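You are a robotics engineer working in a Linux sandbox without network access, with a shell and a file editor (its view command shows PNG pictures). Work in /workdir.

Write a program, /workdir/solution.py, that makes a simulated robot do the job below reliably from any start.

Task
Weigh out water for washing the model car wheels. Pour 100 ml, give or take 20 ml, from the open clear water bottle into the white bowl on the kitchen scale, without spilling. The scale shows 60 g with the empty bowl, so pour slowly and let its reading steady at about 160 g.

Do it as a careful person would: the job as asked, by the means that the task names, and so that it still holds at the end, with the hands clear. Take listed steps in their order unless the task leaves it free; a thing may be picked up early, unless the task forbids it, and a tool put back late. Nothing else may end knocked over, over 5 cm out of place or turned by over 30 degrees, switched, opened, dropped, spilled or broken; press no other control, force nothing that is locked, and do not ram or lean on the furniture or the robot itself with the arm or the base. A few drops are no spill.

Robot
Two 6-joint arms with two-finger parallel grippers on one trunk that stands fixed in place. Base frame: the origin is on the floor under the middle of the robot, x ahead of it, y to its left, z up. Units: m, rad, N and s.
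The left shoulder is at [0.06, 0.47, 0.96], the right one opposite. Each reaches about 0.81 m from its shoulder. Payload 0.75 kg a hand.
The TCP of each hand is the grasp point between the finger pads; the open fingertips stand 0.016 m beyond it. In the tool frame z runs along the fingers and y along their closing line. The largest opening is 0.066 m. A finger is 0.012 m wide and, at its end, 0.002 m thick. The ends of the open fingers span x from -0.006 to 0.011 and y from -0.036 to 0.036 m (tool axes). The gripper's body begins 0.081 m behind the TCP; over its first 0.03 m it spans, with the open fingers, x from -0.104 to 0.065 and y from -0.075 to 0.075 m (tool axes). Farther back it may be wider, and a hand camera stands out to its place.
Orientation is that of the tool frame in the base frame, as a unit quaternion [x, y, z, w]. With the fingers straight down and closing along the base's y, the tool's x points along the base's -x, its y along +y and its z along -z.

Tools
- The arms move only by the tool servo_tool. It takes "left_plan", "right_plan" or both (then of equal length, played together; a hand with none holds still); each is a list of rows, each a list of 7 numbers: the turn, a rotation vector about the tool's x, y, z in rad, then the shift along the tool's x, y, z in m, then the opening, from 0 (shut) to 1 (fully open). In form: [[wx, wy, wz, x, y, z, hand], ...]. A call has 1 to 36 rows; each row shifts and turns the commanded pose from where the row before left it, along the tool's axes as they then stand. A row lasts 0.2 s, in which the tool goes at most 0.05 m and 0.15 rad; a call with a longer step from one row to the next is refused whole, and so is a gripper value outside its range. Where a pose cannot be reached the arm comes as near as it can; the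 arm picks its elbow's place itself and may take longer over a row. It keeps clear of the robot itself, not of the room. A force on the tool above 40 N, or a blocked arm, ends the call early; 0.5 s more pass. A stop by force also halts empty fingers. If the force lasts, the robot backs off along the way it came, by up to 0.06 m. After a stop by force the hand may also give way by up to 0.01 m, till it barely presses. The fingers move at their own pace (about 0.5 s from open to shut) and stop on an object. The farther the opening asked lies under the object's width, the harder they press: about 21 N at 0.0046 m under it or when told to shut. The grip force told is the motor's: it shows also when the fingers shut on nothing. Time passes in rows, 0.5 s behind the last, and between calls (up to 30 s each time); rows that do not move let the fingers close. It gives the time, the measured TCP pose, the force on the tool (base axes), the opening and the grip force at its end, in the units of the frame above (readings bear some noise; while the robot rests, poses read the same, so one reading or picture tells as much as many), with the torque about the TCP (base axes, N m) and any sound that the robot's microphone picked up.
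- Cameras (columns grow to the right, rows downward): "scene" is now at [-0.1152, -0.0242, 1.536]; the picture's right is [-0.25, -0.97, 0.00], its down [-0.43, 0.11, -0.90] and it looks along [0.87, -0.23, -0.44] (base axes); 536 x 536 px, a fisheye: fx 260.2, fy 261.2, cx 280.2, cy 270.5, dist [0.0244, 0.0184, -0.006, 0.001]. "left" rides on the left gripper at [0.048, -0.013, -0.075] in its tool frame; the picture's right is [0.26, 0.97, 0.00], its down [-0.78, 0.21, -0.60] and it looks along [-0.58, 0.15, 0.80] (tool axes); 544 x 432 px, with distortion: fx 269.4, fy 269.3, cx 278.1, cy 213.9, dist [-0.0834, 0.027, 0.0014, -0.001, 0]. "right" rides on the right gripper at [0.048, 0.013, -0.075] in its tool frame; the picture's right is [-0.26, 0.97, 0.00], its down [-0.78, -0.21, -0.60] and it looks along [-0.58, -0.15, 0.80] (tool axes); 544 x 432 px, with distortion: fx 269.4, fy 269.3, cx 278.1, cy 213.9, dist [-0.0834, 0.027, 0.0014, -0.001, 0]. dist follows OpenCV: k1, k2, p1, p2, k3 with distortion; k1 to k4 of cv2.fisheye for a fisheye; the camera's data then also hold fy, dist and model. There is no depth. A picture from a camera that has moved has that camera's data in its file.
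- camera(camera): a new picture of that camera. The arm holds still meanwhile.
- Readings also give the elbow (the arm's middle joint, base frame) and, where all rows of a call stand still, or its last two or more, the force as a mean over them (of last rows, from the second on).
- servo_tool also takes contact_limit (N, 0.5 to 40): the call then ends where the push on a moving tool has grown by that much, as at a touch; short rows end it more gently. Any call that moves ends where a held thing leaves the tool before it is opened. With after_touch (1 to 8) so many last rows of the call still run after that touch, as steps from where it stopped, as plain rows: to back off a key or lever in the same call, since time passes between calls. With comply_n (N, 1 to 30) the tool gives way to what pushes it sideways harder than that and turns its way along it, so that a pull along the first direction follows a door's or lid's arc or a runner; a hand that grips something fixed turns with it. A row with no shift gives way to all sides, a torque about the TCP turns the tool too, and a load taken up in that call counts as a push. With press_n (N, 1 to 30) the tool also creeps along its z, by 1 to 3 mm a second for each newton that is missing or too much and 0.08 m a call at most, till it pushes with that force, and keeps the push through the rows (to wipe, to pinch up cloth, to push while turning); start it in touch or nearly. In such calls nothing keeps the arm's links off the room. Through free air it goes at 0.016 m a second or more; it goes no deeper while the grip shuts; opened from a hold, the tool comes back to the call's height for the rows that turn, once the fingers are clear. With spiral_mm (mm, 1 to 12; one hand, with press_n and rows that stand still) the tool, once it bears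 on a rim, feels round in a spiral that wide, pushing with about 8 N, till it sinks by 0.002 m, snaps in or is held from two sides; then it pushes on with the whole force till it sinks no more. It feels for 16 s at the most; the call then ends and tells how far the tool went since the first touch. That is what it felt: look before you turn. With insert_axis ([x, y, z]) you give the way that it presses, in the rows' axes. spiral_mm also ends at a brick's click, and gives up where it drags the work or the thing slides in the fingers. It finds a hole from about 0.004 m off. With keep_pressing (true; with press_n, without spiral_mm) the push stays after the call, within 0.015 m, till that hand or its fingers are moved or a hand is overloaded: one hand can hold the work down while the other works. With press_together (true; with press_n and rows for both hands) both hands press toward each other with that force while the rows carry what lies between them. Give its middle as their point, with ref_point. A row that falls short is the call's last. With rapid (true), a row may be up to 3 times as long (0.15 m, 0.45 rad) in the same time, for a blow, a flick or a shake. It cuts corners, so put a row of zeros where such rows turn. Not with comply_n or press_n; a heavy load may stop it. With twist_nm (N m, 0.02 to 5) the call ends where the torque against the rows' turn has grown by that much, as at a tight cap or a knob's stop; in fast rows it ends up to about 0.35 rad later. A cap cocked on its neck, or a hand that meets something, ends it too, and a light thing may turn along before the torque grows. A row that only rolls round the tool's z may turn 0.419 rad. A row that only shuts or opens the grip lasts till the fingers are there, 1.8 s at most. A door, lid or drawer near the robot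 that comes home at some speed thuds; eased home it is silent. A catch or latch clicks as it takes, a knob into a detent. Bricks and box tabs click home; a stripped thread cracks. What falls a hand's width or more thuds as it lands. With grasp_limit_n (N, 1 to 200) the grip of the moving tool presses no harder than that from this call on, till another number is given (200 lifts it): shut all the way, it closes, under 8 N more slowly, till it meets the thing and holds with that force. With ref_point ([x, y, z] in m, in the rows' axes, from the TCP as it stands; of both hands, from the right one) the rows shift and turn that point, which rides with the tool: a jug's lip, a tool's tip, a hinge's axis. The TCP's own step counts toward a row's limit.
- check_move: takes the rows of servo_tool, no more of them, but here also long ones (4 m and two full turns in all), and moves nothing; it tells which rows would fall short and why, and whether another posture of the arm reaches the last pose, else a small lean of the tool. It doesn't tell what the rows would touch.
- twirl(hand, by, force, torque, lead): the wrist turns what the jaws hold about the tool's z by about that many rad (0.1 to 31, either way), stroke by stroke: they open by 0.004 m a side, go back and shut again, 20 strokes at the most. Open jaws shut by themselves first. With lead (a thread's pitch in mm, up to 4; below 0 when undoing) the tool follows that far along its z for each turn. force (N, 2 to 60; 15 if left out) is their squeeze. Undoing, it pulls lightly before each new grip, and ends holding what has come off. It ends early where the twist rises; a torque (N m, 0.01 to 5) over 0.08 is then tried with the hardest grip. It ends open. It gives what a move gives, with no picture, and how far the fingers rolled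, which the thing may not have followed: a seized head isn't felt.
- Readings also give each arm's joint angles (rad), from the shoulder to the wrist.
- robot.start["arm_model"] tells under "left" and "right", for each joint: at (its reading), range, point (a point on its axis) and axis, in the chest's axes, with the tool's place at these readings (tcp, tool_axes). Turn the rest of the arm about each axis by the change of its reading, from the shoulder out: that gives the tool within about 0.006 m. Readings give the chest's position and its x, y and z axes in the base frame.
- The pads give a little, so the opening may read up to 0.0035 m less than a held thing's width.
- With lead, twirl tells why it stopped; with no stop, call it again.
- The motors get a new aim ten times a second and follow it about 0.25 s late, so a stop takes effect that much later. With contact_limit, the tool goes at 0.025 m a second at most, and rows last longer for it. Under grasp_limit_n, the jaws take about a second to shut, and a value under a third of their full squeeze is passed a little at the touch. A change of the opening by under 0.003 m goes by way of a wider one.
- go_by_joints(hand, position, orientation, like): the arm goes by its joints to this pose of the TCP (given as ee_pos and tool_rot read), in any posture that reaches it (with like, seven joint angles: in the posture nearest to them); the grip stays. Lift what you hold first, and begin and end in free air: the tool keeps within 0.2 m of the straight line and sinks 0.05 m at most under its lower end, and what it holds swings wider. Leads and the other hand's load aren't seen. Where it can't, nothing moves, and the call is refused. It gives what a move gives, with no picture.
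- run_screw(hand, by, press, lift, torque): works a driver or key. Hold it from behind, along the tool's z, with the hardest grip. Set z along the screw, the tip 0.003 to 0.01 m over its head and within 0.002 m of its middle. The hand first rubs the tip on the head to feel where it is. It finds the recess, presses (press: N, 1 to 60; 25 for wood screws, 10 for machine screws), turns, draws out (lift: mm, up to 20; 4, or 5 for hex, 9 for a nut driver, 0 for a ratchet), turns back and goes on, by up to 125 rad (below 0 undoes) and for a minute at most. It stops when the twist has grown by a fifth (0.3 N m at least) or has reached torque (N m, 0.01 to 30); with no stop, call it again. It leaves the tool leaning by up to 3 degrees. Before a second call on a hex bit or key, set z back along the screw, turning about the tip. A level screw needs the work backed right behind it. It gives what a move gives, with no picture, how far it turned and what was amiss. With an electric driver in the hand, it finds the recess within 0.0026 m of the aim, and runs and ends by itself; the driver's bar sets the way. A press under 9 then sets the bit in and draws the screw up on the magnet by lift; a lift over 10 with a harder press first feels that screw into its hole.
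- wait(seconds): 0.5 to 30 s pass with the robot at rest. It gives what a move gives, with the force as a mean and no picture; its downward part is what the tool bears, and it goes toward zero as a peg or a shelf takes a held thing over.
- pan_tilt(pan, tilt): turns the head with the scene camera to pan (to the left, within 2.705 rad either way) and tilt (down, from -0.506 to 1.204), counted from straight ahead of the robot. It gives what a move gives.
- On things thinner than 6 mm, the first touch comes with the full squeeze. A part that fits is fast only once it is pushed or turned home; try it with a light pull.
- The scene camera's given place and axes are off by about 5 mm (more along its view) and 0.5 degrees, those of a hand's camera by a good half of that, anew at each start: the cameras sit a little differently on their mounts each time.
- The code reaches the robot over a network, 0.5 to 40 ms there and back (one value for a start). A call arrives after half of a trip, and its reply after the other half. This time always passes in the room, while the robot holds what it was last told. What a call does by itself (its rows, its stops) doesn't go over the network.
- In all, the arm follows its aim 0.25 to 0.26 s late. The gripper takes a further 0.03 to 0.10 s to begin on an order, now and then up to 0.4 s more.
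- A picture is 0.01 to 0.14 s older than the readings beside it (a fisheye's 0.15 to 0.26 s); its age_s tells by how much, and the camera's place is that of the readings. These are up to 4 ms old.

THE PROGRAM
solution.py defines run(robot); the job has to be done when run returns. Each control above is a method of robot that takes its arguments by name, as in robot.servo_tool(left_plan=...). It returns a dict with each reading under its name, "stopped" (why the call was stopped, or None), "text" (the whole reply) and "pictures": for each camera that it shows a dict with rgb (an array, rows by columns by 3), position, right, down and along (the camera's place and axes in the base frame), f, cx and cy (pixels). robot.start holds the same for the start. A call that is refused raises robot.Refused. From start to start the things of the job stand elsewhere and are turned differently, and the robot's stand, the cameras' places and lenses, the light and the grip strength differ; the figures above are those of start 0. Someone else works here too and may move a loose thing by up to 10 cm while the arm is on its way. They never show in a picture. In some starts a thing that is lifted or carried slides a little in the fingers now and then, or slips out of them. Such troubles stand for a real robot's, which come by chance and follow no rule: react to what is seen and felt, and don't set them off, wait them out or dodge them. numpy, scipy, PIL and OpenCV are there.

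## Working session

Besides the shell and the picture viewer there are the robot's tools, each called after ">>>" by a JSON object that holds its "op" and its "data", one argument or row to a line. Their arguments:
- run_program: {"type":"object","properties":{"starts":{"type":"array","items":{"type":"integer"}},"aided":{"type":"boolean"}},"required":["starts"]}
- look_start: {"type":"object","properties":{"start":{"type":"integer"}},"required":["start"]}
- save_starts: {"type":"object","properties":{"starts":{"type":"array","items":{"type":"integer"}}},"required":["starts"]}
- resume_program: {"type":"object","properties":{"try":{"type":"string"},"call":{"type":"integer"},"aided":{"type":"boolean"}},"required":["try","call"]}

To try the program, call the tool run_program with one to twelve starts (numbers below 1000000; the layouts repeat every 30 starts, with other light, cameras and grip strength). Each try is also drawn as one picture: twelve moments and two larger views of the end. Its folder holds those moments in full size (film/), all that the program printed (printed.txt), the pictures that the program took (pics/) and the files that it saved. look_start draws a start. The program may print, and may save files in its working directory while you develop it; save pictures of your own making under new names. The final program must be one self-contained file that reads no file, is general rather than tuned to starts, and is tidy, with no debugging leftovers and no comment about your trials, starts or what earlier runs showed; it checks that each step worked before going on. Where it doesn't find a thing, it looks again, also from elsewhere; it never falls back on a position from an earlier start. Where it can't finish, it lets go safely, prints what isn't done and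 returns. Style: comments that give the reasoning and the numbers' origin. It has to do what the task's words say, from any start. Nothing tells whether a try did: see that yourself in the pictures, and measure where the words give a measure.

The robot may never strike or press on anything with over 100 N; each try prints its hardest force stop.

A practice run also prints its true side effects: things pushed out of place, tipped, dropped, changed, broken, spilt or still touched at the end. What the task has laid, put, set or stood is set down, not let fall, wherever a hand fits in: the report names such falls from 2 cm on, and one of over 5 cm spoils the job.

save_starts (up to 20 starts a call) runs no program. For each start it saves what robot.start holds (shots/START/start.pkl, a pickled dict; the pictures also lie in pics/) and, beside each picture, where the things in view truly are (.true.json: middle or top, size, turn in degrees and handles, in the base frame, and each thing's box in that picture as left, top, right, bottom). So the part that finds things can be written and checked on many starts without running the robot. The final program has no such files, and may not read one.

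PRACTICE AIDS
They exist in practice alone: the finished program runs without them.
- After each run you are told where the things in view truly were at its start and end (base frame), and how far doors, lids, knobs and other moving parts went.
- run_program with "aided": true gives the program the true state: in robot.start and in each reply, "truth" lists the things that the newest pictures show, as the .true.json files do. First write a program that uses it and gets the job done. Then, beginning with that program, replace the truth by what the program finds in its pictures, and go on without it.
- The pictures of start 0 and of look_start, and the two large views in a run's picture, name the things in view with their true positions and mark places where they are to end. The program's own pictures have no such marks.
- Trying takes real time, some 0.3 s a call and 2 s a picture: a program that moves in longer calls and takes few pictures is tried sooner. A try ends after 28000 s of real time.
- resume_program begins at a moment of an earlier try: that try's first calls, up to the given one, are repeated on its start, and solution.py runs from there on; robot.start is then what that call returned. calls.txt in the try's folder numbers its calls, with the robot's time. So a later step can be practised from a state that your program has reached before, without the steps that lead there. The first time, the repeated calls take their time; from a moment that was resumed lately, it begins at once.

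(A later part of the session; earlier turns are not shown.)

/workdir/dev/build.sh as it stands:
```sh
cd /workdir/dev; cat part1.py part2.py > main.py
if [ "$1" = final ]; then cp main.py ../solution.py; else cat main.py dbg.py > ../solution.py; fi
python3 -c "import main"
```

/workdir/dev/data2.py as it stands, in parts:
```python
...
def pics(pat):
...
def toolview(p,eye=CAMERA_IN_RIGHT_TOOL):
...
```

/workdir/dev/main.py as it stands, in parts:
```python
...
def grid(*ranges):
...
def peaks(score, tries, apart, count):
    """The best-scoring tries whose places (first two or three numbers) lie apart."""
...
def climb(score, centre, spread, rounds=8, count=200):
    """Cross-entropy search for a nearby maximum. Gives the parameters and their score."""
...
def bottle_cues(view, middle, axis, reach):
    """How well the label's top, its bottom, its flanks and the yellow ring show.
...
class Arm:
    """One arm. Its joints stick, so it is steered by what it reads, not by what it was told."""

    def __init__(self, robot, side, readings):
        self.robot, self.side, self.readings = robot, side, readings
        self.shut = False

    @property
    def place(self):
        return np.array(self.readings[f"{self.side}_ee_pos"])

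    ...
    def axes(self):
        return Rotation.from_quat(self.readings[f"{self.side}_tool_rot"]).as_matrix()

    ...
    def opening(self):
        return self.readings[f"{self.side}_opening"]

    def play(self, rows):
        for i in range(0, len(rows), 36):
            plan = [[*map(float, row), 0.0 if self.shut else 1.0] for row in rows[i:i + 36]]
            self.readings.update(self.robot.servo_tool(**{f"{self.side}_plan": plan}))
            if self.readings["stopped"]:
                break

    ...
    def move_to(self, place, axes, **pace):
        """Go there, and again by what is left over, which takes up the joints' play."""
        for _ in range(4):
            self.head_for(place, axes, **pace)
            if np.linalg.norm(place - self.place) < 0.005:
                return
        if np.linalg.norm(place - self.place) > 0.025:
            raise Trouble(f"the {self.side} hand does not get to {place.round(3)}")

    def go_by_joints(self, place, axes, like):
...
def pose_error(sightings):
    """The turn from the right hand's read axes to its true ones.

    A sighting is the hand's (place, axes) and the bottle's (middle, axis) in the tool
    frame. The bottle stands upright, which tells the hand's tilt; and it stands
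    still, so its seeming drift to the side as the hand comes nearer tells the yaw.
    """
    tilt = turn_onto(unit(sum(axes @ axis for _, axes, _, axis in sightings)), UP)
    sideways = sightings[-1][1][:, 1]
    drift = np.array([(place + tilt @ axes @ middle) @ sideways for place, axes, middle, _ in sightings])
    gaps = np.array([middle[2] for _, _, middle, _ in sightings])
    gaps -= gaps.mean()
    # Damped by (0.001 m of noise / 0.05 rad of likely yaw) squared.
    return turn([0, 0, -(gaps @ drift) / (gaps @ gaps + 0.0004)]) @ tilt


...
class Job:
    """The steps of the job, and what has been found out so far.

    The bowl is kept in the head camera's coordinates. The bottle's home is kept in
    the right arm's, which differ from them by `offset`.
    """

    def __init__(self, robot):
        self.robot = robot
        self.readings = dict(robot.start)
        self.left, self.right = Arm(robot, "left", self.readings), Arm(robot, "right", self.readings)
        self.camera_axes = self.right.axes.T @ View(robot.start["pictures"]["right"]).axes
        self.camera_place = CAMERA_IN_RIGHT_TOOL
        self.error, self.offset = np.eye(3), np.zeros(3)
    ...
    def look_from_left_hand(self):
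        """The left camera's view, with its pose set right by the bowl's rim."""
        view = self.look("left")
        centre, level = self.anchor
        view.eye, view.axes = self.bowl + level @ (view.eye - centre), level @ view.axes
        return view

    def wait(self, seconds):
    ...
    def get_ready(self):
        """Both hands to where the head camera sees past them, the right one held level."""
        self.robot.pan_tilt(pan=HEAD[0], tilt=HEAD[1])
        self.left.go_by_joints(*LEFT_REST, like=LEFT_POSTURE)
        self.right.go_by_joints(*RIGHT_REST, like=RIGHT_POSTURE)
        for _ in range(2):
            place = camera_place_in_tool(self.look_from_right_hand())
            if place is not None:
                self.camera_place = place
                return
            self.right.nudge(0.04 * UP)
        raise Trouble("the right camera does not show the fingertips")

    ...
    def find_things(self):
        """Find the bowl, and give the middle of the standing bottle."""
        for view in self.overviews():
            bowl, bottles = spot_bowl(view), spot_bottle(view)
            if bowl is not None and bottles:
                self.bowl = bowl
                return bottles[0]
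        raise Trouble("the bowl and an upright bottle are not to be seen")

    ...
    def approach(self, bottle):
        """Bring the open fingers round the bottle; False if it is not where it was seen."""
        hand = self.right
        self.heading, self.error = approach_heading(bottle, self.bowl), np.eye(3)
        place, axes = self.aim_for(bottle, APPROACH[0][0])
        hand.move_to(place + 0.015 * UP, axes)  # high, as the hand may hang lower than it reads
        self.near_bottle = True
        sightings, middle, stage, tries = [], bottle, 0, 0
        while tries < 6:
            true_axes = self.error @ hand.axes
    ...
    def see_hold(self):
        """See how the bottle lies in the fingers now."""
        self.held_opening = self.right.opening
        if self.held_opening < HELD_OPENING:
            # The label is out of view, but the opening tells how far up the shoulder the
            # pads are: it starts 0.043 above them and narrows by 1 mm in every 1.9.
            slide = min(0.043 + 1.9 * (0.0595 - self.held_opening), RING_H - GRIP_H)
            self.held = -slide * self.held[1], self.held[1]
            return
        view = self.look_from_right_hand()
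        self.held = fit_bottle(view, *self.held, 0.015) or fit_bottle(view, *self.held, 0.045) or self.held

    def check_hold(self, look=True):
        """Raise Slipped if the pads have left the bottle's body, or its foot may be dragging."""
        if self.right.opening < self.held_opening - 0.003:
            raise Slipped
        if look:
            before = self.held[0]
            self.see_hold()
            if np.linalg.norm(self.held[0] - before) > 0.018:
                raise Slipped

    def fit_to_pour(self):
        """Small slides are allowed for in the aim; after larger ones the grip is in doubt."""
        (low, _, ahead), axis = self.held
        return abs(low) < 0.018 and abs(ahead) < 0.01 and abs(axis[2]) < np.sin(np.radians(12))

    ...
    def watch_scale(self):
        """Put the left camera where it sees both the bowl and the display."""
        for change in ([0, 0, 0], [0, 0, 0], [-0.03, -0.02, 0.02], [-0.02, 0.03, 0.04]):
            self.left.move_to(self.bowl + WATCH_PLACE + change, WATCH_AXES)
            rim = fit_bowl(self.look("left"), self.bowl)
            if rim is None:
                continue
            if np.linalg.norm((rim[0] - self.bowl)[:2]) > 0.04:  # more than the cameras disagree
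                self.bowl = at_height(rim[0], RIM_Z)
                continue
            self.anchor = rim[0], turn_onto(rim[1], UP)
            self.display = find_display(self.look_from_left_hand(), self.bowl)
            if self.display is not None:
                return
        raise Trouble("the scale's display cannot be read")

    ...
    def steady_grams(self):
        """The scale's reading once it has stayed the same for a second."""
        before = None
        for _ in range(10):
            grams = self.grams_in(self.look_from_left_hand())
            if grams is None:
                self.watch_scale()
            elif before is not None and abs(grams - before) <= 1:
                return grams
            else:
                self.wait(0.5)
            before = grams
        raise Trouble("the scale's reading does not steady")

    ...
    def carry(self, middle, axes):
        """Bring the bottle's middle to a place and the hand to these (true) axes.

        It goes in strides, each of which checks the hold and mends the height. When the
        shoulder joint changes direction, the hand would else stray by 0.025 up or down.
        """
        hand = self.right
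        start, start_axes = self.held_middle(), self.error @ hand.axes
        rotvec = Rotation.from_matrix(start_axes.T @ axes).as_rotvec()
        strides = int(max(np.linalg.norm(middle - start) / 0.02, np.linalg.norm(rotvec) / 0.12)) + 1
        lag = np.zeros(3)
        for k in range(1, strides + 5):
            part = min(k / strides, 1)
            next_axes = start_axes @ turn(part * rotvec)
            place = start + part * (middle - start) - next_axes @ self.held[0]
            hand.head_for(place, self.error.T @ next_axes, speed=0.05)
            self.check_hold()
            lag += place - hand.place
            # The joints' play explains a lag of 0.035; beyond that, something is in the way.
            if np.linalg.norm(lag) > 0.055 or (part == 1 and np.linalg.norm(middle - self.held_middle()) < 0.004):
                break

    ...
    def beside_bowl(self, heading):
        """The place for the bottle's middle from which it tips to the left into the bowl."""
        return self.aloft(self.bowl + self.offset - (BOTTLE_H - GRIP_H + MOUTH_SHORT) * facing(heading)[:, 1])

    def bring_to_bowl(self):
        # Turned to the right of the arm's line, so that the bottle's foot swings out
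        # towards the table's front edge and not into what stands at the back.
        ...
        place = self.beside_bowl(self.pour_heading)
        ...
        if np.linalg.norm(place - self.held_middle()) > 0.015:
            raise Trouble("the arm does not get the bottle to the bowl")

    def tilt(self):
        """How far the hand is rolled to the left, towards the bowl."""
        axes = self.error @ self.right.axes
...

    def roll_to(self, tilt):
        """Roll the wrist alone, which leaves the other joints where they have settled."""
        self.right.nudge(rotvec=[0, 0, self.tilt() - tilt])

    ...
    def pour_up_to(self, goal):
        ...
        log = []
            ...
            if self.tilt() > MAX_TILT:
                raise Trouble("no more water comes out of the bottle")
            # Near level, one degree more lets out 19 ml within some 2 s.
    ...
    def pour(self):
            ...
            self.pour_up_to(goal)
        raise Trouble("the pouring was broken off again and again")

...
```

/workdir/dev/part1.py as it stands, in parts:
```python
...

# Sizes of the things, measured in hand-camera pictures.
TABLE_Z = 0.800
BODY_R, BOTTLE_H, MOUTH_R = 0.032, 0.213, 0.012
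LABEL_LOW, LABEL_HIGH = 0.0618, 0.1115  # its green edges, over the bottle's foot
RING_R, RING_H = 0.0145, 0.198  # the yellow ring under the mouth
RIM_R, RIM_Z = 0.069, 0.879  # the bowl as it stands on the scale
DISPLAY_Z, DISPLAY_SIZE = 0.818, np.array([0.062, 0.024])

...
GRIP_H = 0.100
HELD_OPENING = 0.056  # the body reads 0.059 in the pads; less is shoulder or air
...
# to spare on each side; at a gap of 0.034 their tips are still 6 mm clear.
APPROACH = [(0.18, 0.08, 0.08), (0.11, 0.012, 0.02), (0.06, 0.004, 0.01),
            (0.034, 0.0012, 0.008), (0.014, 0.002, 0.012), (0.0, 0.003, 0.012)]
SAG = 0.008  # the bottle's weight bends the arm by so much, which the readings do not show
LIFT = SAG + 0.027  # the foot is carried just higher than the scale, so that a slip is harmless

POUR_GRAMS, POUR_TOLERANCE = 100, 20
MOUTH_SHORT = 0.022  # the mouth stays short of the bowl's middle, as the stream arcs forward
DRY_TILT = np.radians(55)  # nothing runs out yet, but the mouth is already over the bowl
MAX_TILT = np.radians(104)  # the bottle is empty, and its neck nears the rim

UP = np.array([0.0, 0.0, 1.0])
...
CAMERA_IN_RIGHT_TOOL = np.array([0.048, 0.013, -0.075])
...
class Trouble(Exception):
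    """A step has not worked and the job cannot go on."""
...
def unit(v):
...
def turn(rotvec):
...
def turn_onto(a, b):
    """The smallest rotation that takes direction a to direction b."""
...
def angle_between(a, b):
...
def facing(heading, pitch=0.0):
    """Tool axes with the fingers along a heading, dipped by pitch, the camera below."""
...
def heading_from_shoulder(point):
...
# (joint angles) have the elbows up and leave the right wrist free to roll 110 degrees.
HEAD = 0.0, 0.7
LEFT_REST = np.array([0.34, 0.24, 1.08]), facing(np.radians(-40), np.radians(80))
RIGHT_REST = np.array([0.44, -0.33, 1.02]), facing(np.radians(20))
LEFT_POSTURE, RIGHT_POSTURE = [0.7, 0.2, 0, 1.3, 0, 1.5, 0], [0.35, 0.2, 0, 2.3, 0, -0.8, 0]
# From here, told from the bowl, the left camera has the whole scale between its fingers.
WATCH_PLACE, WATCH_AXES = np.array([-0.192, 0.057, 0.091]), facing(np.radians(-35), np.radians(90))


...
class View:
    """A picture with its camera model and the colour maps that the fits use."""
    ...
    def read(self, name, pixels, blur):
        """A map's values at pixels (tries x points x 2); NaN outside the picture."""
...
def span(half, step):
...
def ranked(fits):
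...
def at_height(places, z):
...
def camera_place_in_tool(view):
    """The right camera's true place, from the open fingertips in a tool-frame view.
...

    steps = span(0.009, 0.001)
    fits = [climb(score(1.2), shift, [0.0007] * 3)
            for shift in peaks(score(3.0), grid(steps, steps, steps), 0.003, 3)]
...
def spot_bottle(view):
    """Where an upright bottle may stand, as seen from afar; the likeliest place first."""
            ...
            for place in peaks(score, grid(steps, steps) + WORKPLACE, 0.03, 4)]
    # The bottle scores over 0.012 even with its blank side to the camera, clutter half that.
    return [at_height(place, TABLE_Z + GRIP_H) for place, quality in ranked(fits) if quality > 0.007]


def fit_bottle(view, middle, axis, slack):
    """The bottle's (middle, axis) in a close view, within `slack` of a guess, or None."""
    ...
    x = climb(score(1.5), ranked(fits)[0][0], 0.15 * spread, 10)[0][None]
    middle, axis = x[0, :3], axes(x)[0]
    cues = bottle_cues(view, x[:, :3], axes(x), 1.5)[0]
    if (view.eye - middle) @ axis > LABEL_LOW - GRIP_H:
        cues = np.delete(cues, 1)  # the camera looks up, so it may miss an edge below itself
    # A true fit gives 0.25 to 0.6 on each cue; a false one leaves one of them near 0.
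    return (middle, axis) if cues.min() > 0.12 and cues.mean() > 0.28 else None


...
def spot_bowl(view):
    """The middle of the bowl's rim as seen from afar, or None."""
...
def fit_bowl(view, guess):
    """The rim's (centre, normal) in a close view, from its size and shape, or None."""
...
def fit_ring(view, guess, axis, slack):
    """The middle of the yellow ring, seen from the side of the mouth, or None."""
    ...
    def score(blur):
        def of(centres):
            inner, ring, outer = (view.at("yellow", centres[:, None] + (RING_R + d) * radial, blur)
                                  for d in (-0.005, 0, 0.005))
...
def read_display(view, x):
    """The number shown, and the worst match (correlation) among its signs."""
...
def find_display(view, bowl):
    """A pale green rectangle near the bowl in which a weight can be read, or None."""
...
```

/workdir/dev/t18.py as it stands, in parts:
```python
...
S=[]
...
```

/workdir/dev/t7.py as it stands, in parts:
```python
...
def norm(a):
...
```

```bash
cd /workdir/dev; cp part1.py part1_v1.py; cp part2.py part2_v1.py; python3 - <<'E'
s=open('part1.py').read()
def rep(a,b):
    global s
    assert s.count(a)==1,a
    s=s.replace(a,b)
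rep('''RING_R, RING_H = 0.0145, 0.198  # the yellow ring under the mouth
''','''RING_R, RING_H = 0.0145, 0.198  # the yellow ring under the mouth
RING_RIDGE_R = 0.0138  # the middle of its band, as it shows from the mouth's side
''')
rep('''APPROACH = [(0.18, 0.08, 0.08), (0.11, 0.012, 0.02), (0.06, 0.004, 0.01),
            (0.034, 0.0012, 0.008), (0.014, 0.002, 0.012), (0.0, 0.003, 0.012)]
''','''APPROACH = [(0.11, 0.012, 0.02), (0.06, 0.004, 0.01), (0.034, 0.0012, 0.008),
            (0.023, 0.0006, 0.012), (0.012, 0.0008, 0.012), (0.0, 0.003, 0.012)]
''')
rep('''POUR_GRAMS, POUR_TOLERANCE = 100, 20
''','''EMPTY_GRAMS, GOAL_GRAMS, TOLERANCE_GRAMS = 60, 160, 20
''')
rep('''DRY_TILT = np.radians(55)  # nothing runs out yet, but the mouth is already over the bowl
''','''DRY_TILT = np.radians(68)  # the bottle is under half full and runs only from about 85 degrees
''')
rep('''WATCH_PLACE, WATCH_AXES = np.array([-0.192, 0.057, 0.091]), facing(np.radians(-35), np.radians(90))
''','''WATCH_PLACE, WATCH_AXES = np.array([-0.185, 0.057, 0.091]), facing(np.radians(-40), np.radians(84))
''')
rep('''# From here, told from the bowl, the left camera has the whole scale between its fingers.
''','''# Places to look from, tried in turn: the camera, the head's pan and the left hand's place.
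LOOKOUTS = [("scene", 0.0, LEFT_REST[0]), ("scene", -0.35, LEFT_REST[0] + [-0.04, 0.05, 0]),
            ("left", 0.0, LEFT_REST[0] + [0.05, -0.08, 0]), ("scene", 0.35, LEFT_REST[0]),
            ("left", 0.0, LEFT_REST[0] + [0.02, -0.18, 0])]
# From here, told from the bowl, the left camera has the scale and the tipped bottle's
# mouth between its fingers.
''')
rep('''HEAD = 0.0, 0.7
''','''HEAD_TILT = 0.7
''')
rep('''    steps = span(0.009, 0.001)
''','''    steps = span(0.011, 0.001)
''')
rep('''    # The bottle scores over 0.012 even with its blank side to the camera, clutter half that.
    return [at_height(place, TABLE_Z + GRIP_H) for place, quality in ranked(fits) if quality > 0.007]
''','''    # The bottle scores over 0.016 even with its blank side to the camera, clutter under 0.012.
    return [at_height(place, TABLE_Z + GRIP_H) for place, quality in ranked(fits) if quality > 0.012]
''')
rep('''    middle, axis = x[0, :3], axes(x)[0]
    cues''','''    middle, axis = x[0, :3], axes(x)[0]
    if slack > 0.02:  # a coarse search can take the print on the label for its edge
        return fit_bottle(view, middle, axis, 0.02)
    cues''')
rep('''    # A true fit gives 0.25 to 0.6 on each cue; a false one leaves one of them near 0.
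    return (middle, axis) if cues.min() > 0.12 and cues.mean() > 0.28 else None
''','''    # A true fit gives 0.2 to 0.7 on each cue; a false one leaves one of them near 0.
    return (middle, axis) if cues.min() > 0.12 and cues.mean() > 0.33 else None
''')
rep("(RING_R + d) * radial","(RING_RIDGE_R + d) * radial")
open('part1.py','w').write(s)
E
cat > part2.py <<'E'


# -------------------------------------------------------------------- motion

class Arm:
    """One arm. Its joints stick, so it is steered by what it reads, not by what it was told."""

    def __init__(self, robot, side, readings):
        self.robot, self.side, self.readings = robot, side, readings
        self.shut = False

    @property
    def place(self):
        return np.array(self.readings[f"{self.side}_ee_pos"])

    @property
    def axes(self):
        return Rotation.from_quat(self.readings[f"{self.side}_tool_rot"]).as_matrix()

    @property
    def opening(self):
        return self.readings[f"{self.side}_opening"]

    def play(self, rows):
        for i in range(0, len(rows), 36):
            plan = [[*map(float, row), 0.0 if self.shut else 1.0] for row in rows[i:i + 36]]
            self.readings.update(self.robot.servo_tool(**{f"{self.side}_plan": plan}))
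            if self.readings["stopped"]:
                break

    def grip(self, shut):
        self.shut = shut
        self.play(np.zeros((3, 6)))

    def nudge(self, shift=(0, 0, 0), rotvec=(0, 0, 0), speed=0.1):
        """Move the aim by a shift (base axes) and a turn (tool axes, 0.3 rad/s), in rows of 0.2 s."""
        count = int(max(np.linalg.norm(shift) / speed, np.linalg.norm(rotvec) / 0.3) / 0.2) + 1
        shift, rotvec = np.divide(shift, count), np.divide(rotvec, count)
        self.play([[*rotvec, *(shift @ self.axes @ turn(k * rotvec))] for k in range(count)])

    def head_for(self, place, axes, speed=0.1):
        self.nudge(place - self.place, Rotation.from_matrix(self.axes.T @ axes).as_rotvec(), speed)

    def move_to(self, place, axes):
        """Go there, and again by what is left over, which takes up the joints' play."""
        for _ in range(4):
            if np.linalg.norm(place - self.place) < 0.005 and np.allclose(axes, self.axes, atol=0.03):
                return
            self.head_for(place, axes)
        if np.linalg.norm(place - self.place) > 0.025:
            raise Trouble(f"the {self.side} hand does not get to {place.round(3)}")

    def change_posture(self, place, axes, like):
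        try:
            self.readings.update(self.robot.go_by_joints(
                hand=self.side, position=list(place), like=like,
                orientation=Rotation.from_matrix(axes).as_quat().tolist()))
        except self.robot.Refused:
            pass  # the straight way is left
        self.move_to(place, axes)


def pose_error(sightings):
    """The turn from the right hand's read axes to its true ones.

    A sighting is the hand's (place, axes) and the bottle's (middle, axis) in the tool
    frame. The bottle stands upright, which tells the hand's tilt; and it stands
    still, so its seeming drift to the side as the hand comes nearer tells the yaw.
    """
    tilt = turn_onto(unit(sum(axes @ axis for _, axes, _, axis in sightings)), UP)
    sideways = sightings[-1][1][:, 1]
    drift = np.array([(place + tilt @ axes @ middle) @ sideways for place, axes, middle, _ in sightings])
    gaps = np.array([middle[2] for _, _, middle, _ in sightings])
    gaps -= gaps.mean()
    # Damped by (0.0007 m of noise / 0.05 rad of likely yaw) squared.
    return turn([0, 0, -(gaps @ drift) / (gaps @ gaps + 0.0002)]) @ tilt


def approach_heading(bottle, bowl):
    """As straight from the shoulder as leaves 0.012 between the hand and the bowl's rim."""
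    back = np.linspace(0, 0.3, 31)[:, None]
    half_width = np.minimum(0.04 + 0.43 * back, 0.075)  # the open fingers widen to the body

    def room(heading):
        _, left, ahead = facing(heading).T
        flanks = np.vstack([bottle - back * ahead + side * half_width * left for side in (1, -1)])
        return min(np.linalg.norm((flanks - bowl)[:, :2], axis=1).min() - RIM_R, 0.012)

    return max(heading_from_shoulder(bottle) + np.radians(sorted(range(-24, 25, 2), key=abs)), key=room)


class Job:
    """The steps of the job, and what has been found out so far.

    The bowl is kept in the coordinates of the camera that found it. The bottle's home
    is kept in the right arm's, which differ from them by `offset`.
    """

    def __init__(self, robot):
        self.robot = robot
        self.readings = dict(robot.start)
        self.left, self.right = Arm(robot, "left", self.readings), Arm(robot, "right", self.readings)
        self.camera_axes = self.right.axes.T @ View(robot.start["pictures"]["right"]).axes
        self.camera_place = CAMERA_IN_RIGHT_TOOL
        self.error, self.offset = np.eye(3), np.zeros(3)
        self.lookout = self.bowl = self.heading = self.pour_heading = None
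        self.home = self.home_heading = self.home_seen = None  # as the bottle was first taken
        self.held = None  # the bottle's (middle, axis) in the tool frame
        self.held_opening = self.anchor = self.display = None
        self.grams = EMPTY_GRAMS  # the last steady reading
        self.near_bottle = False

    # ---- looking

    def look(self, camera):
        return View(self.robot.camera(camera=camera)["pictures"][camera])

    def look_from_right_hand(self):
        """The right camera's view, in the tool frame."""
        view = self.look("right")
        view.eye, view.axes = self.camera_place, self.camera_axes
        return view

    def look_from_left_hand(self):
        """The left camera's view, with its pose set right by the bowl's rim."""
        view = self.look("left")
        centre, level = self.anchor
        view.eye, view.axes = self.bowl + level @ (view.eye - centre), level @ view.axes
        return view

    def overview(self):
        """A new view from where the things were found, so that the places in it compare."""
        camera, _, place = self.lookout
        if np.linalg.norm(place - self.left.place) > 0.015:
            self.left.move_to(place, LEFT_REST[1])
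        return self.look(camera)

    def get_ready(self):
        """Both hands to where the head camera sees past them, the right one held level."""
        self.left.change_posture(*LEFT_REST, like=LEFT_POSTURE)
        self.right.change_posture(*RIGHT_REST, like=RIGHT_POSTURE)
        for _ in range(3):
            place = camera_place_in_tool(self.look_from_right_hand())
            if place is not None:
                self.camera_place = place
                return
            self.right.nudge(0.04 * UP, [0, -0.15, 0])  # for another background
        raise Trouble("the right camera does not show the fingertips")

    def find_things(self):
        """Find the bowl, and give the middle of the standing bottle."""
        self.right.move_to(*RIGHT_REST)
        for lookout in LOOKOUTS:
            self.lookout = lookout
            self.robot.pan_tilt(pan=lookout[1], tilt=HEAD_TILT)
            view = self.overview()
            bowl, bottles = spot_bowl(view), spot_bottle(view)
            if bowl is not None and bottles:
                self.bowl = bowl
                return bottles[0]
        raise Trouble("the bowl and an upright bottle are not to be seen")

    # ---- taking the bottle

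    def still_there(self, bottle):
        """Only if the bottle has not moved do two cameras' places for it belong together."""
        return any(np.linalg.norm(again - bottle) < 0.012 for again in spot_bottle(self.overview()))

    def sight_bottle(self, middle, slack):
        """The bottle's (middle, axis) in the tool frame, if its middle is near this place."""
        axes = self.error @ self.right.axes
        expected = (middle - self.right.place) @ axes
        seen = fit_bottle(self.look_from_right_hand(), expected, UP @ axes, slack)
        return seen if seen and np.abs(seen[0] - expected).max() < slack else None

    def first_sight(self, bottle):
        """The bottle's middle by the arm's own measure, which may be 0.07 off the head's."""
        hand = self.right
        # A little high, as the hand may hang lower than it reads; dipped, to see the whole label.
        hand.move_to(bottle - 0.18 * facing(self.heading)[:, 2] + 0.015 * UP,
                     facing(self.heading, np.radians(15)))
        self.near_bottle, self.error = True, np.eye(3)
        seen = self.sight_bottle(bottle, 0.09)
        if seen is None or not self.still_there(bottle):
            return None
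        self.error = turn_onto(hand.axes @ seen[1], UP)
        return hand.place + self.error @ hand.axes @ seen[0]

    def approach(self, bottle):
        """Bring the open fingers round the bottle; False if it is not where it was seen."""
        hand = self.right
        self.heading = approach_heading(bottle, self.bowl)
        axes, middle = facing(self.heading), self.first_sight(bottle)
        if middle is None:
            return False
        sightings = []
        for gap, side_play, height_play in APPROACH:
            for tries in range(6):
                shift = middle - gap * axes[:, 2] - hand.place
                if gap > 0.05:
                    hand.head_for(hand.place + shift, self.error.T @ axes)
                else:
                    # Close in, turns and needless changes of height would only shake the aim.
                    shift[2] *= abs(shift[2]) > 0.004
                    hand.nudge(shift, speed=0.025)
                # The arm's error changes with its posture, most of all as the hand comes level.
                seen = self.sight_bottle(middle, 0.015 if sightings else 0.04)
                if seen is None or not (sightings or self.still_there(bottle)):
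                    return False
                sightings.append((hand.place, hand.axes, *seen))
                self.error = pose_error(sightings)
                middle = hand.place + self.error @ hand.axes @ seen[0]
                low, aside, ahead = seen[0]
                lined_up = abs(aside) < side_play * (1 + tries / 4) and abs(low) < height_play
                if lined_up and (gap > 0 or ahead < 0.003):
                    break
            else:
                return False
        return True

    def withdraw(self):
        """Open fingers straight back from the bottle, and a little upward, as the arm sags."""
        if self.near_bottle:
            back = -(self.error @ self.right.axes)[:, 2]
            self.right.nudge(0.04 * back + 0.012 * UP, speed=0.03)
            self.right.nudge(0.09 * back + 0.012 * UP)
            self.near_bottle = False

    def take_bottle(self, bottle):
        """Grip the bottle; False, with the hand clear of it again, if that has not worked."""
        if self.approach(bottle):
            self.right.grip(shut=True)
            if self.right.opening > HELD_OPENING:
                self.held = np.zeros(3), np.array([-1.0, 0, 0])
                self.see_hold()
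                self.offset = self.held_middle() - bottle
                if self.home is None:
                    self.home, self.home_heading, self.home_seen = self.held_middle(), self.heading, bottle
                return True
            self.right.grip(shut=False)
        self.withdraw()
        return False

    def held_middle(self):
        return self.right.place + self.error @ self.right.axes @ self.held[0]

    def held_axis(self):
        return self.error @ self.right.axes @ self.held[1]

    def see_hold(self):
        """See how the bottle lies in the fingers now."""
        self.held_opening = self.right.opening
        if self.held_opening < HELD_OPENING:
            # The label is out of view, but the opening tells how far up the shoulder the
            # pads are: it starts 0.043 above them and narrows by 1 mm in every 1.9.
            slide = min(0.043 + 1.9 * (0.0595 - self.held_opening), RING_H - GRIP_H)
            self.held = -slide * self.held[1], self.held[1]
            return
        view = self.look_from_right_hand()
        self.held = fit_bottle(view, *self.held, 0.015) or fit_bottle(view, *self.held, 0.045) or self.held

    def check_hold(self, look=True):
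        """Raise Slipped if the pads have left the bottle's body, or its foot may be dragging."""
        if self.right.opening < self.held_opening - 0.003:
            raise Slipped
        if look:
            before = self.held[0]
            self.see_hold()
            if np.linalg.norm(self.held[0] - before) > 0.018:
                raise Slipped

    def fit_to_pour(self):
        """Small slides are allowed for in the aim; after larger ones the grip is in doubt."""
        (low, _, ahead), axis = self.held
        return abs(low) < 0.018 and abs(ahead) < 0.01 and abs(axis[2]) < np.sin(np.radians(12))

    # ---- the scale

    def see_rim(self, place, axes, guess):
        """From this pose, the rim's centre and the turn that levels it, or None."""
        self.left.move_to(place, axes)
        rim = fit_bowl(self.look("left"), guess)
        return rim and (rim[0], turn_onto(rim[1], UP))

    def watch_scale(self):
        """Put the left camera where it sees both the bowl and the display."""
        self.stand_upright()
        for change in ([0, 0, 0], [-0.02, -0.02, 0.02], [-0.01, 0.03, 0.03]):
            bowl = spot_bowl(self.overview())  # it may have been moved since it was last seen
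            self.bowl = self.bowl if bowl is None else bowl
            rim = self.see_rim(self.bowl + WATCH_PLACE + change, WATCH_AXES, self.bowl)
            if rim is None or np.linalg.norm(rim[0] - self.bowl) > 0.08:  # more than the arm errs
                continue
            # The hand lies some degrees off its reading, enough for a finger to hide the display.
            centre, level = rim
            self.anchor = self.see_rim(centre + level.T @ (WATCH_PLACE + change), level.T @ WATCH_AXES, centre)
            self.display = self.anchor and find_display(self.look_from_left_hand(), self.bowl)
            if self.display is not None:
                return
        raise Trouble("the scale's display cannot be read")

    def grams_in(self, view):
        grams, match = read_display(view, self.display)
        return grams if match > 0.75 else None  # good readings match by over 0.9

    def weigh(self):
        """Read the scale till it has stayed the same for a second."""
        before = None
        for _ in range(10):
            grams = self.grams_in(self.look_from_left_hand())
            if grams is None:
                self.watch_scale()
            elif before is None or abs(grams - before) > 1:
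                self.readings.update(self.robot.wait(seconds=0.8))
            elif grams < self.grams - 5:
                raise Trouble(f"the scale shows {grams} g, where {self.grams} g should be on it")
            else:
                self.grams = grams
                return
            before = grams
        raise Trouble("the scale's reading does not steady")

    def poured(self):
        """Within a third of the tolerance, topping up would gain nothing."""
        return self.grams > GOAL_GRAMS - TOLERANCE_GRAMS / 3

    # ---- carrying and pouring

    def carry(self, middle, axes):
        """Bring the bottle's middle to a place and the hand to these (true) axes.

        It goes in strides, each of which checks the hold and mends the height. When the
        shoulder joint changes direction, the hand would else stray by 0.025 up or down.
        """
        hand = self.right
        start, start_axes = self.held_middle(), self.error @ hand.axes
        rotvec = Rotation.from_matrix(start_axes.T @ axes).as_rotvec()
        strides = int(max(np.linalg.norm(middle - start) / 0.02, np.linalg.norm(rotvec) / 0.12)) + 1
        lag = np.zeros(3)
        for k in range(1, strides + 5):
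            part = min(k / strides, 1)
            next_axes = start_axes @ turn(part * rotvec)
            place = start + part * (middle - start) - next_axes @ self.held[0]
            hand.head_for(place, self.error.T @ next_axes, speed=0.05)
            self.check_hold()
            lag += place - hand.place
            arrived = part == 1 and np.linalg.norm(middle - self.held_middle()) < 0.004
            # The joints' play explains a lag of 0.035; beyond that, something is in the way.
            if arrived or np.linalg.norm(lag) > 0.055:
                break

    def shift_bottle(self, shift):
        """Carry it by a shift, turned as it is, unless that is within the joints' play."""
        if np.linalg.norm(shift) > 0.007:
            self.carry(self.held_middle() + shift, self.error @ self.right.axes)

    def aloft(self, place):
        return at_height(place, self.home[2] + LIFT)

    def lift(self):
        self.shift_bottle(self.aloft(self.held_middle()) - self.held_middle())

    def short_of_bowl(self, distance, heading):
        """The place at carrying height that lies so far to the right of the bowl's middle."""
        return self.aloft(self.bowl + self.offset - distance * facing(heading)[:, 1])

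    def beside_bowl(self, heading):
        """The place for the bottle's middle from which it tips to the left into the bowl."""
        return self.short_of_bowl(BOTTLE_H - GRIP_H + MOUTH_SHORT, heading)

    def bring_to_bowl(self):
        # Turned to the right of the arm's line, so that the bottle's foot swings out
        # towards the table's front edge and not into what stands at the back.
        self.pour_heading = heading_from_shoulder(self.beside_bowl(self.heading)) - np.radians(12)
        place = self.beside_bowl(self.pour_heading)
        self.lift()
        self.carry(place, facing(self.pour_heading))
        if np.linalg.norm(place - self.held_middle()) > 0.015:
            raise Trouble("the arm does not get the bottle to the bowl")

    def tilt(self):
        """How far the hand is rolled to the left, towards the bowl."""
        axes = self.error @ self.right.axes
        return np.arctan2(-axes[2, 1], -axes[2, 0])

    def tipped(self):
        return self.held is not None and self.tilt() > np.radians(10)

    def roll_to(self, tilt):
        """Roll the wrist alone, which leaves the other joints where they have settled."""
        self.right.nudge(rotvec=[0, 0, self.tilt() - tilt])

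    def mouth_miss(self, view, slack):
        """How far the left camera sees the mouth beside its reckoned place, or None if unseen."""
        reckoned = self.held_middle() + (RING_H - GRIP_H) * self.held_axis() - self.offset
        ring = fit_ring(view, reckoned, self.held_axis(), slack)
        return None if ring is None else at_height(ring - reckoned, 0)

    def aim_mouth(self):
        """With the bottle tipped too little to pour, get the mouth over the bowl and see that it is."""
        self.roll_to(DRY_TILT)
        self.check_hold()
        for _ in range(4):
            level = self.error @ self.right.axes @ turn([0, 0, self.tilt() - np.pi / 2])
            mouth = self.right.place + level @ (self.held[0] + (BOTTLE_H - GRIP_H) * self.held[1])
            self.shift_bottle(self.short_of_bowl(MOUTH_SHORT, self.pour_heading) - mouth)
            miss = self.mouth_miss(self.look_from_left_hand(), 0.05)
            # The reckoning and this check are each good to 0.01, and the bowl has 0.04 to
            # spare; so the reckoning stands where glare hides the ring.
            if miss is None or np.linalg.norm(miss) < 0.018:
                return
            self.offset -= 0.8 * miss
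        raise Trouble("the mouth does not come over the bowl")

    def pour_a_while(self):
        """Tip in small steps, no faster than the scale follows; tip back at the goal or in doubt."""
        log = []
        while True:
            view = self.look_from_left_hand()
            grams, miss = self.grams_in(view), self.mouth_miss(view, 0.03)
            if grams is None or (log and grams < log[-1][1] - 5):
                break
            if miss is not None and np.linalg.norm(miss) > 0.03:
                break
            log.append((self.readings["t"], grams))
            then, earlier = log[max(len(log) - 3, 0)]
            flow = (grams - earlier) / max(log[-1][0] - then, 0.5)
            if grams + 0.5 * flow >= GOAL_GRAMS:  # half a second passes till the flow stops
                break
            if self.tilt() > MAX_TILT:
                raise Trouble("no more water comes out of the bottle")
            # Near level, one degree more lets out 19 ml within some 2 s.
            if grams <= log[0][1] + 1:
                step = 3 if self.tilt() < np.radians(76) else 0.7
            else:
                step = 0.35 if flow < np.clip((GOAL_GRAMS - grams) / 5, 1.5, 5) else 0
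            self.right.nudge(rotvec=[0, 0, -np.radians(step)])
            self.check_hold(look=False)
        self.roll_to(DRY_TILT)
        self.check_hold()

    def pour(self):
        """Pour till the scale is steady near the goal, or the grip is in doubt."""
        self.watch_scale()
        for _ in range(8):
            self.weigh()
            if not self.poured() and not self.tipped():
                self.bring_to_bowl()
            if self.poured() or not self.fit_to_pour():
                return
            self.aim_mouth()
            self.pour_a_while()
        raise Trouble("the pouring was broken off again and again")

    # ---- putting the bottle back

    def stand_upright(self):
        """Roll a tipped bottle back, from where its foot clears the bowl and the scale."""
        if self.tipped():
            if self.tilt() > DRY_TILT + np.radians(3):
                self.roll_to(DRY_TILT)
            middle = self.right.place + facing(self.pour_heading) @ self.held[0]
            self.shift_bottle(self.beside_bowl(self.pour_heading) - middle)
            self.roll_to(0)
            self.check_hold()

    def put_back(self):
        """Stand the held bottle where it was taken, turned as it was."""
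        self.stand_upright()
        self.lift()
        # At the height at which it was taken, the table bears the bottle again; 2 mm make sure.
        for place in (self.aloft(self.home), self.home - 0.002 * UP):
            axes = facing(self.home_heading)
            self.carry(place, turn_onto(axes @ self.held[1], UP) @ axes)

    def bottle_stands(self):
        """Upright, and lower than the arm's sag could still hold it off the table."""
        return self.held_middle()[2] < self.home[2] + SAG and self.held_axis()[2] > np.cos(np.radians(15))

    def let_go(self):
        """Open the hand, but only once the bottle stands on the table or is gone from it."""
        for _ in range(4):
            if self.right.opening < 2 * MOUTH_R - 0.004:
                break
            self.see_hold()
            if self.bottle_stands():
                break
            try:
                self.put_back()
            except Slipped:
                pass
        self.right.grip(shut=False)
        self.held = None
        self.withdraw()

    # ---- the whole job

    def do(self):
        """Take, pour, put back; and again from the start for whatever a slip has left undone."""
        self.get_ready()
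        for _ in range(10):
            bottle = self.find_things()
            if self.poured() and np.linalg.norm(bottle - self.home_seen) < 0.03:
                return
            if self.take_bottle(bottle):
                try:
                    if not self.poured():
                        self.pour()
                    self.put_back()
                except Slipped:
                    pass
                self.let_go()
        raise Trouble("the bottle could not be taken and held")

    def clear_away(self):
        """Leave the bottle standing and both hands clear, wherever the job has got to."""
        if self.held is not None:
            self.let_go()
        self.withdraw()
        self.right.move_to(*RIGHT_REST)
        self.left.move_to(*LEFT_REST)


def run(robot):
    job = Job(robot)
    for step in (job.do, job.clear_away):
        try:
            step()
        except (Trouble, robot.Refused) as trouble:
            print(f"Not done: {trouble}.")
    verdict = "as asked" if abs(job.grams - GOAL_GRAMS) <= TOLERANCE_GRAMS else "which is not as asked"
    print(f"By the scale, {job.grams - EMPTY_GRAMS} ml are in the bowl, {verdict}.")
E
cat > dbg.py <<'E'


# ======================= DEBUG TAIL =======================
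import pickle, io
np.set_printoptions(precision=1, suppress=True, linewidth=220)
_LOG = []; _T = {}; _OUT = io.StringIO()
def _p(*a): print(*a, file=_OUT)
class _Proxy:
    def __init__(s, robot): s.r = robot; s.start = robot.start; s.Refused = robot.Refused; s.rec('start', robot.start, {})
    def rec(s, tag, r, kw):
        for t in r.get('truth', []):
            n = t['name']
            if n in _T and n not in ('white-spoked wheel',) and np.linalg.norm(np.subtract(t['centre'], _T[n]['centre'])) > (0.03 if n == 'water bottle' else 0.002) and (n != 'water bottle' or _T.get('open', 1) > 0.062):
                _p('MOVED', len(_LOG), n, _T[n]['centre'], t['centre'])
            _T[n] = t
        if 'right_opening' in r: _T['open'] = r['right_opening']
        q = {k: v for k, v in r.items() if k not in ('pictures', 'arm_model')}
        q['pictures'] = {c: {k: v for k, v in p.items() if k != 'rgb'} for c, p in r.get('pictures', {}).items()}
        _LOG.append((tag, kw, q))
        if r.get('stopped'): _p('STOPPED', len(_LOG) - 1, tag, r['stopped'])
        if 'heard' in r.get('text', '').lower() or 'sound' in r.get('text', '').lower() or 'thud' in r.get('text', '').lower(): _p('SOUND', len(_LOG) - 1, [l for l in r['text'].splitlines() if any(w in l.lower() for w in ('heard', 'sound', 'thud'))])
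        return r
    def __getattr__(s, n):
        return lambda **kw: s.rec(n, getattr(s.r, n)(**kw), kw)
def _tb():
    return np.array(_T['water bottle']['centre']) * 1000 if 'water bottle' in _T else None
def _yaw(): return _T['water bottle'].get('yaw') if 'water bottle' in _T else None
def _wrap(name, show):
    f = getattr(Job, name)
    def g(self, *a, **k):
        out = None
        try:
            out = f(self, *a, **k); return out
        except BaseException as e:
            out = repr(e); raise
        finally:
            try:
                t = show(self, out) if not isinstance(out, str) else [out]
                if t: _p(f'{len(_LOG)-1:3d} t={self.readings["t"]:5.1f} {name}', *t)
            except Exception as e: _p(name, 'dbg', repr(e))
    setattr(Job, name, g)
_wrap('get_ready', lambda s, o: [(s.camera_place - CAMERA_IN_RIGHT_TOOL) * 1000])
_wrap('find_things', lambda s, o: [s.lookout[:2], o * 1000, 'true', _tb(), _yaw(), 'bowl', s.bowl * 1000])
_wrap('sight_bottle', lambda s, o: [o and o[0] * 1000, o and np.degrees(o[1][1:]), _tb(), _yaw()])
_wrap('still_there', lambda s, o: [] if o else [o])
_wrap('take_bottle', lambda s, o: [o, 'heading', np.degrees(s.heading).round(), 'err', np.degrees(Rotation.from_matrix(s.error).as_rotvec()), 'offset', s.offset * 1000, 'held', s.held and s.held[0] * 1000, 'true', _tb(), _yaw()])
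_wrap('carry', lambda s, o: [s.held[0] * 1000, np.degrees(s.held[1][1:]), 'open', s.right.opening, 'mid', (s.held_middle() - s.offset) * 1000, 'true', _tb(), 'F', np.array(s.readings['right_contact_force'])])
_wrap('see_rim', lambda s, o: [o and (o[0] - s.bowl) * 1000, o and np.degrees(Rotation.from_matrix(o[1]).as_rotvec())])
_M = []
def _miss(s, o):
    _M.append(None if o is None else o[:2] * 1000)
    if len(_M) > 1 and s.tilt() > DRY_TILT + 0.03: return []
    if 'wash bowl' not in _T: return [np.degrees(s.tilt()).round(), _M[-1]]
    true = _tb() - 6.5 * s.held_axis() - at_height(np.array(_T['wash bowl']['centre']), RIM_Z) * 1000
    return [np.degrees(s.tilt()).round(), _M[-1], 'true miss', true - (s.held_middle() - s.offset - s.bowl) * 1000]
_wrap('mouth_miss', _miss)
_wrap('let_go', lambda s, o: [_tb(), _yaw()])
_gi = Job.grams_in; _G = []
def _g(s, v):
    o = _gi(s, v); _G.append(f'{np.degrees(s.tilt()):.1f}:{o}'); return o
Job.grams_in = _g
def _flush(s, o):
    t = ' '.join(_G); _G.clear(); m = np.array([x for x in _M if x is not None] or [[np.nan] * 2]); n = len(_M); _M.clear()
    return [t, '| ring', len(m), 'of', n, m.min(0), m.max(0)]
_wrap('weigh', lambda s, o: [s.grams])
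_wrap('pour_a_while', _flush)
_sh = Job.see_hold
def _s(s):
    b = s.held; _sh(s)
    if s.held is b or np.linalg.norm(s.held[0] - b[0]) > 0.004 or angle_between(s.held[1], b[1]) > 0.06:
        _p('   ', len(_LOG) - 1, 'hold', 'UNSEEN' if s.held is b else '', b[0] * 1000, '->', s.held[0] * 1000, np.degrees(s.held[1][1:]), 'open', s.right.opening, 'tilt', np.degrees(s.tilt()).round(), 'true', _tb())
Job.see_hold = _s
_run = run
def run(robot):
    try: _run(_Proxy(robot))
    finally:
        pickle.dump(_LOG, open('log2.pkl', 'wb')); open('debug.txt', 'w').write(_OUT.getvalue())
E
sh build.sh; time python3 t21.py '010*start202' '010*start201' | cut -c1-150
```

```text
010*start202
10 cmd [7.8 0.1 2.4] [-0.2  0.8  0.1] fit (array([ 30.3, -65.8, 169. ]), array([-4.9,  1. ])) read [ 16.5  -3.8 175.4] [0.1 0.3] [ 623. -169.  900.] -
13 cmd [ 20.2 -68.1  59.6] [0.2 0.7 4.7] fit (array([-13.5,   3.7, 130.9]), array([-1.1, -4.3])) read [ -3.7  61.1 114.5] [ 4.9 -0.7] [ 623. -169.  90
15 cmd [-3.2 17.7 52.6] [ 6.3 -0.2  0.6] fit (array([-0.6,  7.3, 59.9]), array([-1.6,  0.2])) read [-0.6 57.1 57. ] [ 5.4 -1. ] [ 623. -169.  900.] -7
17 cmd [ 0.   8.7 -1. ] [1.3 0.1 0.4] fit (array([-2.8, -0.3, 59.1]), array([-1.2, -0.2])) read [-4.  49.4 56.7] [ 5.7 -1.7] [ 623. -169.  900.] -78.0
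19 cmd [-0.4  3.5 25.1] [0. 0. 0.] fit (array([ 0.1, -1.8, 33.6]), array([-1.3, -0.1])) read [-0.4 44.4 31.2] [ 5.7 -1.5] [ 623. -169.  900.] -78.0
21 cmd [-0.1 -1.3  0. ] [0. 0. 0.] fit (array([ 0.1, -1.5, 33.3]), array([-1.2,  0. ])) read [-0.3 44.3 30.8] [ 5.8 -1.5] [ 623. -169.  900.] -78.0
23 cmd [-0.1 -1.4 -0.2] [0. 0. 0.] fit (array([ 0.3, -0.6, 33.1]), array([-1.6,  0.1])) read [-0.6 45.4 30.8] [ 5.4 -1.4] [ 623. -169.  900.] -78.0
25 cmd [-0.3  2.2 19.1] [0. 0. 0.] fit (array([-0.5, -0.3, 14.8]), array([-1.6, -0.1])) read [-0.2 43.4 12.4] [ 5.7 -1.5] [ 623. -169.  900.] -78.0
27 cmd [-0.2  1.9 14.8] [0. 0. 0.] fit (array([-0.2,  0.1,  0.1]), array([-1.8, -0. ])) read [ 0.3 41.8 -2.2] [ 5.7 -1.5] [ 623. -169.  900.] -78.0
010*start201
10 cmd [11.3 -2.5  2.4] [0.2 0.5 0.6] fit (array([ 22.1,  10.3, 203.2]), array([ 3. , -3.9])) read [ 15.4  -0.5 183.6] [-0.1  0.1] [666. -82. 900.] -2
13 cmd [38.4 14.  89.3] [ 0.3 -4.1 -3.4] fit (array([-7.8, -2.2, 98.7]), array([-0.5,  5. ])) read [-15.6 -13.6  95.2] [-3.4  3.9] [666. -82. 900.] -2
15 cmd [-9.3 -4.7 39.2] [-1.   2.5  0.1] fit (array([-1.5,  1.8, 58.9]), array([-0.1,  3.1])) read [-9.  -7.4 55. ] [-3.4  1.8] [666. -82. 900.] -29.0
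17 cmd [ 0.7  0.8 25. ] [0. 0. 0.] fit (array([-2.2, -0.2, 33.1]), array([-0. ,  3.1])) read [-8.8 -8.3 29.3] [-3.4  1.7] [666. -82. 900.] -29.0
19 cmd [ 0.6 -0.7 19. ] [0. 0. 0.] fit (array([-4. , -0.5, 14.4]), array([0. , 3.4])) read [-10.3  -8.8  11.5] [-3.4  1.6] [666. -82. 900.] -29.0
21 cmd [-3.7 -1.2 14.5] [0. 0. 0.] fit (array([-0.6, -0.6,  1.7]), array([0.2, 3.4])) read [-6.5 -8.2 -0.7] [-3.4  1.6] [667. -81. 900.] -27.0
real	0m16.405s
user	0m16.449s
sys	0m0.140s
```

```bash
cd /workdir/dev; cat t18.py; cat data.py; ls -la set.pkl
```

```text
from data2 import *
import main
S=[]
for n,p,e,a,f in pickle.load(open('set.pkl','rb')):
    v=View(p);v.eye,v.axes=e,a;S.append((n,v,f))
frame=turn_onto(UP,np.array([-1.,0,0]));ax=lambda x:unit(np.column_stack([x[:, 3:], np.ones(len(x))]) @ frame.T)
def x0(f): a=frame.T@f[1];return np.r_[f[0],a[:2]/a[2]]
if __name__=='__main__':
  for rr,rh,lo,hi in ((.0152,.197,.0618,.1115),(.0145,.197,.0618,.1115),(.014,.197,.0618,.1115),(.0135,.197,.0618,.1115),(.0145,.195,.0618,.1115),(.0145,.199,.0618,.1115),(.0145,.197,.0618,.1105),(.0145,.197,.0618,.1125)):
    main.RING_R,main.RING_H,main.LABEL_LOW,main.LABEL_HIGH=rr,rh,lo,hi;C=[];X=[]
    for n,v,f in S:
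        x,q=climb(lambda x:bottle_cues(v,x[:,:3],ax(x),1.5).sum(1),x0(f),[0.001]*3+[0.02]*2,8);C.append(bottle_cues(v,x[None,:3],ax(x[None]),1.5)[0]);X.append(x)
    C=np.array(C)*100;X=np.array(X);near=X[:,2]<0.04
    print(rr,rh,lo,hi,'far',C[~near].mean(0),C[~near].sum(1).mean().round(1),'near',C[near].mean(0),C[near].sum(1).mean().round(1),'pitch',np.degrees(ax(X)[~near,2].mean()).round(2),np.degrees(ax(X)[near,2].mean()).round(2))
import pickle,glob,numpy as np
from scipy.spatial.transform import Rotation as Rot
def runs(pat):
    for d in sorted(glob.glob('/workdir/runs/'+pat)):
        try: L=pickle.load(open(d+'/log.pkl','rb'))
        except Exception: continue
        out=[];T={};last=None
        for tag,r in L:
            if 'right_ee_pos' in r: last=r
            for t in r.get('truth',[]): T[t['name']]=t
            if tag in('scene','left','right'): out.append((tag,r['pictures'][tag],last,dict(T)))
        yield d.split('_start')[-1],out,L
def pose(r,h): return np.array(r[h+'_ee_pos']),Rot.from_quat(r[h+'_tool_rot']).as_matrix()
-rw-r--r-- 1 agent agent 35995719 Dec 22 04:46 set.pkl
```

```bash
cd /workdir/dev; cat > t27.py <<'E'
from t18 import *
import time,sys
print(len(S))
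def fitB(view, middle, axis, slack, coarse=4.0, sweep=(0.88,0.94,1.06,1.12), second=False):
    frame = turn_onto(UP, axis)
    def axes(x):
        return unit(np.column_stack([x[:, 3:], np.ones(len(x))]) @ frame.T)
    def score(reach):
        return lambda x: bottle_cues(view, x[:, :3], axes(x), reach).sum(1)
    steps = span(slack, min(0.005, slack / 6))
    tries = grid(steps, steps, steps, [0], [0]) + [*middle, 0, 0]
    spread = np.array([0.004] * 3 + [0.05] * 2)
    fits = []
    for x in [[*middle, 0, 0]] + peaks(score(coarse), tries, 0.008, 6):
        x = climb(score(3.0), x, spread, 7)[0]
        fits.append(climb(score(1.5), x, 0.3 * spread, 5))
    x=ranked(fits)[0][0]
    for f in sweep:
        fits.append(climb(score(1.5), [*(view.eye+f*(x[:3]-view.eye)),*x[3:]], 0.7 * spread, 10))
    x = climb(score(1.5), ranked(fits)[0][0], 0.15 * spread, 10)[0][None]
    return x[0, :3], axes(x)[0]
def q(v,f): return bottle_cues(v,f[0][None],f[1][None],1.5)[0].sum() if f else 0
V={'cur':fit_bottle,'plain':lambda *a:fitB(*a,sweep=()),'sweep':fitB,'c3':lambda *a:fitB(*a,coarse=3.0,sweep=()),'c3sweep':lambda *a:fitB(*a,coarse=3.0)}
rng=np.random.default_rng(int(sys.argv[1]));bad={k:[] for k in V};T={k:0 for k in V}
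for n,v,f in S[int(sys.argv[1])::2]:
    slack=0.04 if f[0][2]>0.08 else 0.015
    g=f[0]+rng.uniform(-0.7,0.7,3)*slack;a=unit(f[1]+rng.normal(0,0.04,3))
    R={}
    for k,F in V.items():
        t=time.process_time();R[k]=F(v,g,a,slack);T[k]+=time.process_time()-t
    R['ref']=f;best=max(R.values(),key=lambda r:q(v,r))
    for k in V:
        if R[k] is None or np.linalg.norm(R[k][0]-best[0])>0.003: bad[k].append((n,None if R[k] is None else int(1000*np.linalg.norm(R[k][0]-best[0]))))
for k in V: print(k,round(T[k]/(len(S)/2),2),bad[k])
E
(OMP_NUM_THREADS=1 python3 t27.py 0 & OMP_NUM_THREADS=1 python3 t27.py 1; wait)
```

```text
51
cur 0.36 []
plain 0.35 []
sweep 0.47 []
c3 0.34 []
c3sweep 0.47 []
51
cur 0.55 []
plain 0.38 []
sweep 0.51 []
c3 0.37 []
c3sweep 0.51 []
```

```bash
cd /workdir/dev; sed -n '1,/^V=/p' t27.py > t28.py; cat >> t28.py <<'E'
rng=np.random.default_rng(int(sys.argv[1]));bad={k:[] for k in V};N=0
P=[p for p in pics('010*start202') if p['cam']=='right'];eye=camera_place_in_tool(toolview(P[1]))
for p,m in zip(P[2:10],[(30,-66,169),(-4.5,3,114),(-.6,7,60),(-3,0,59),(0,-2,33),(0,-1.5,33),(0,-.6,33),(0,0,15)]):
  v=toolview(p,eye);m=np.array(m)/1000
  for rep in range(3):
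    slack=0.04 if rep else 0.015
    g=m+rng.uniform(-0.7,0.7,3)*slack;a=unit(np.array([-1,0,0])+rng.normal(0,0.04,3));N+=1
    for k,F in V.items():
        r=F(v,g,a,slack)
        if r is None or np.linalg.norm(r[0]-m)>0.004: bad[k].append((p['i'],slack,None if r is None else int(1000*np.linalg.norm(r[0]-m))))
for k in V: print(k,N,bad[k])
E
(OMP_NUM_THREADS=1 python3 t28.py 0 & OMP_NUM_THREADS=1 python3 t28.py 1; wait)
```

```text
51
cur 24 []
plain 24 [(19, 0.04, 13), (21, 0.04, 12), (23, 0.04, 12)]
sweep 24 []
c3 24 [(19, 0.04, 13), (19, 0.04, 13), (21, 0.04, 12), (23, 0.04, 17), (23, 0.04, 12), (25, 0.04, 10)]
c3sweep 24 []
51
cur 24 []
plain 24 [(17, 0.04, 11), (23, 0.04, 12), (25, 0.04, 10)]
sweep 24 []
c3 24 [(17, 0.04, 11), (23, 0.04, 12), (25, 0.04, 10)]
c3sweep 24 []
```

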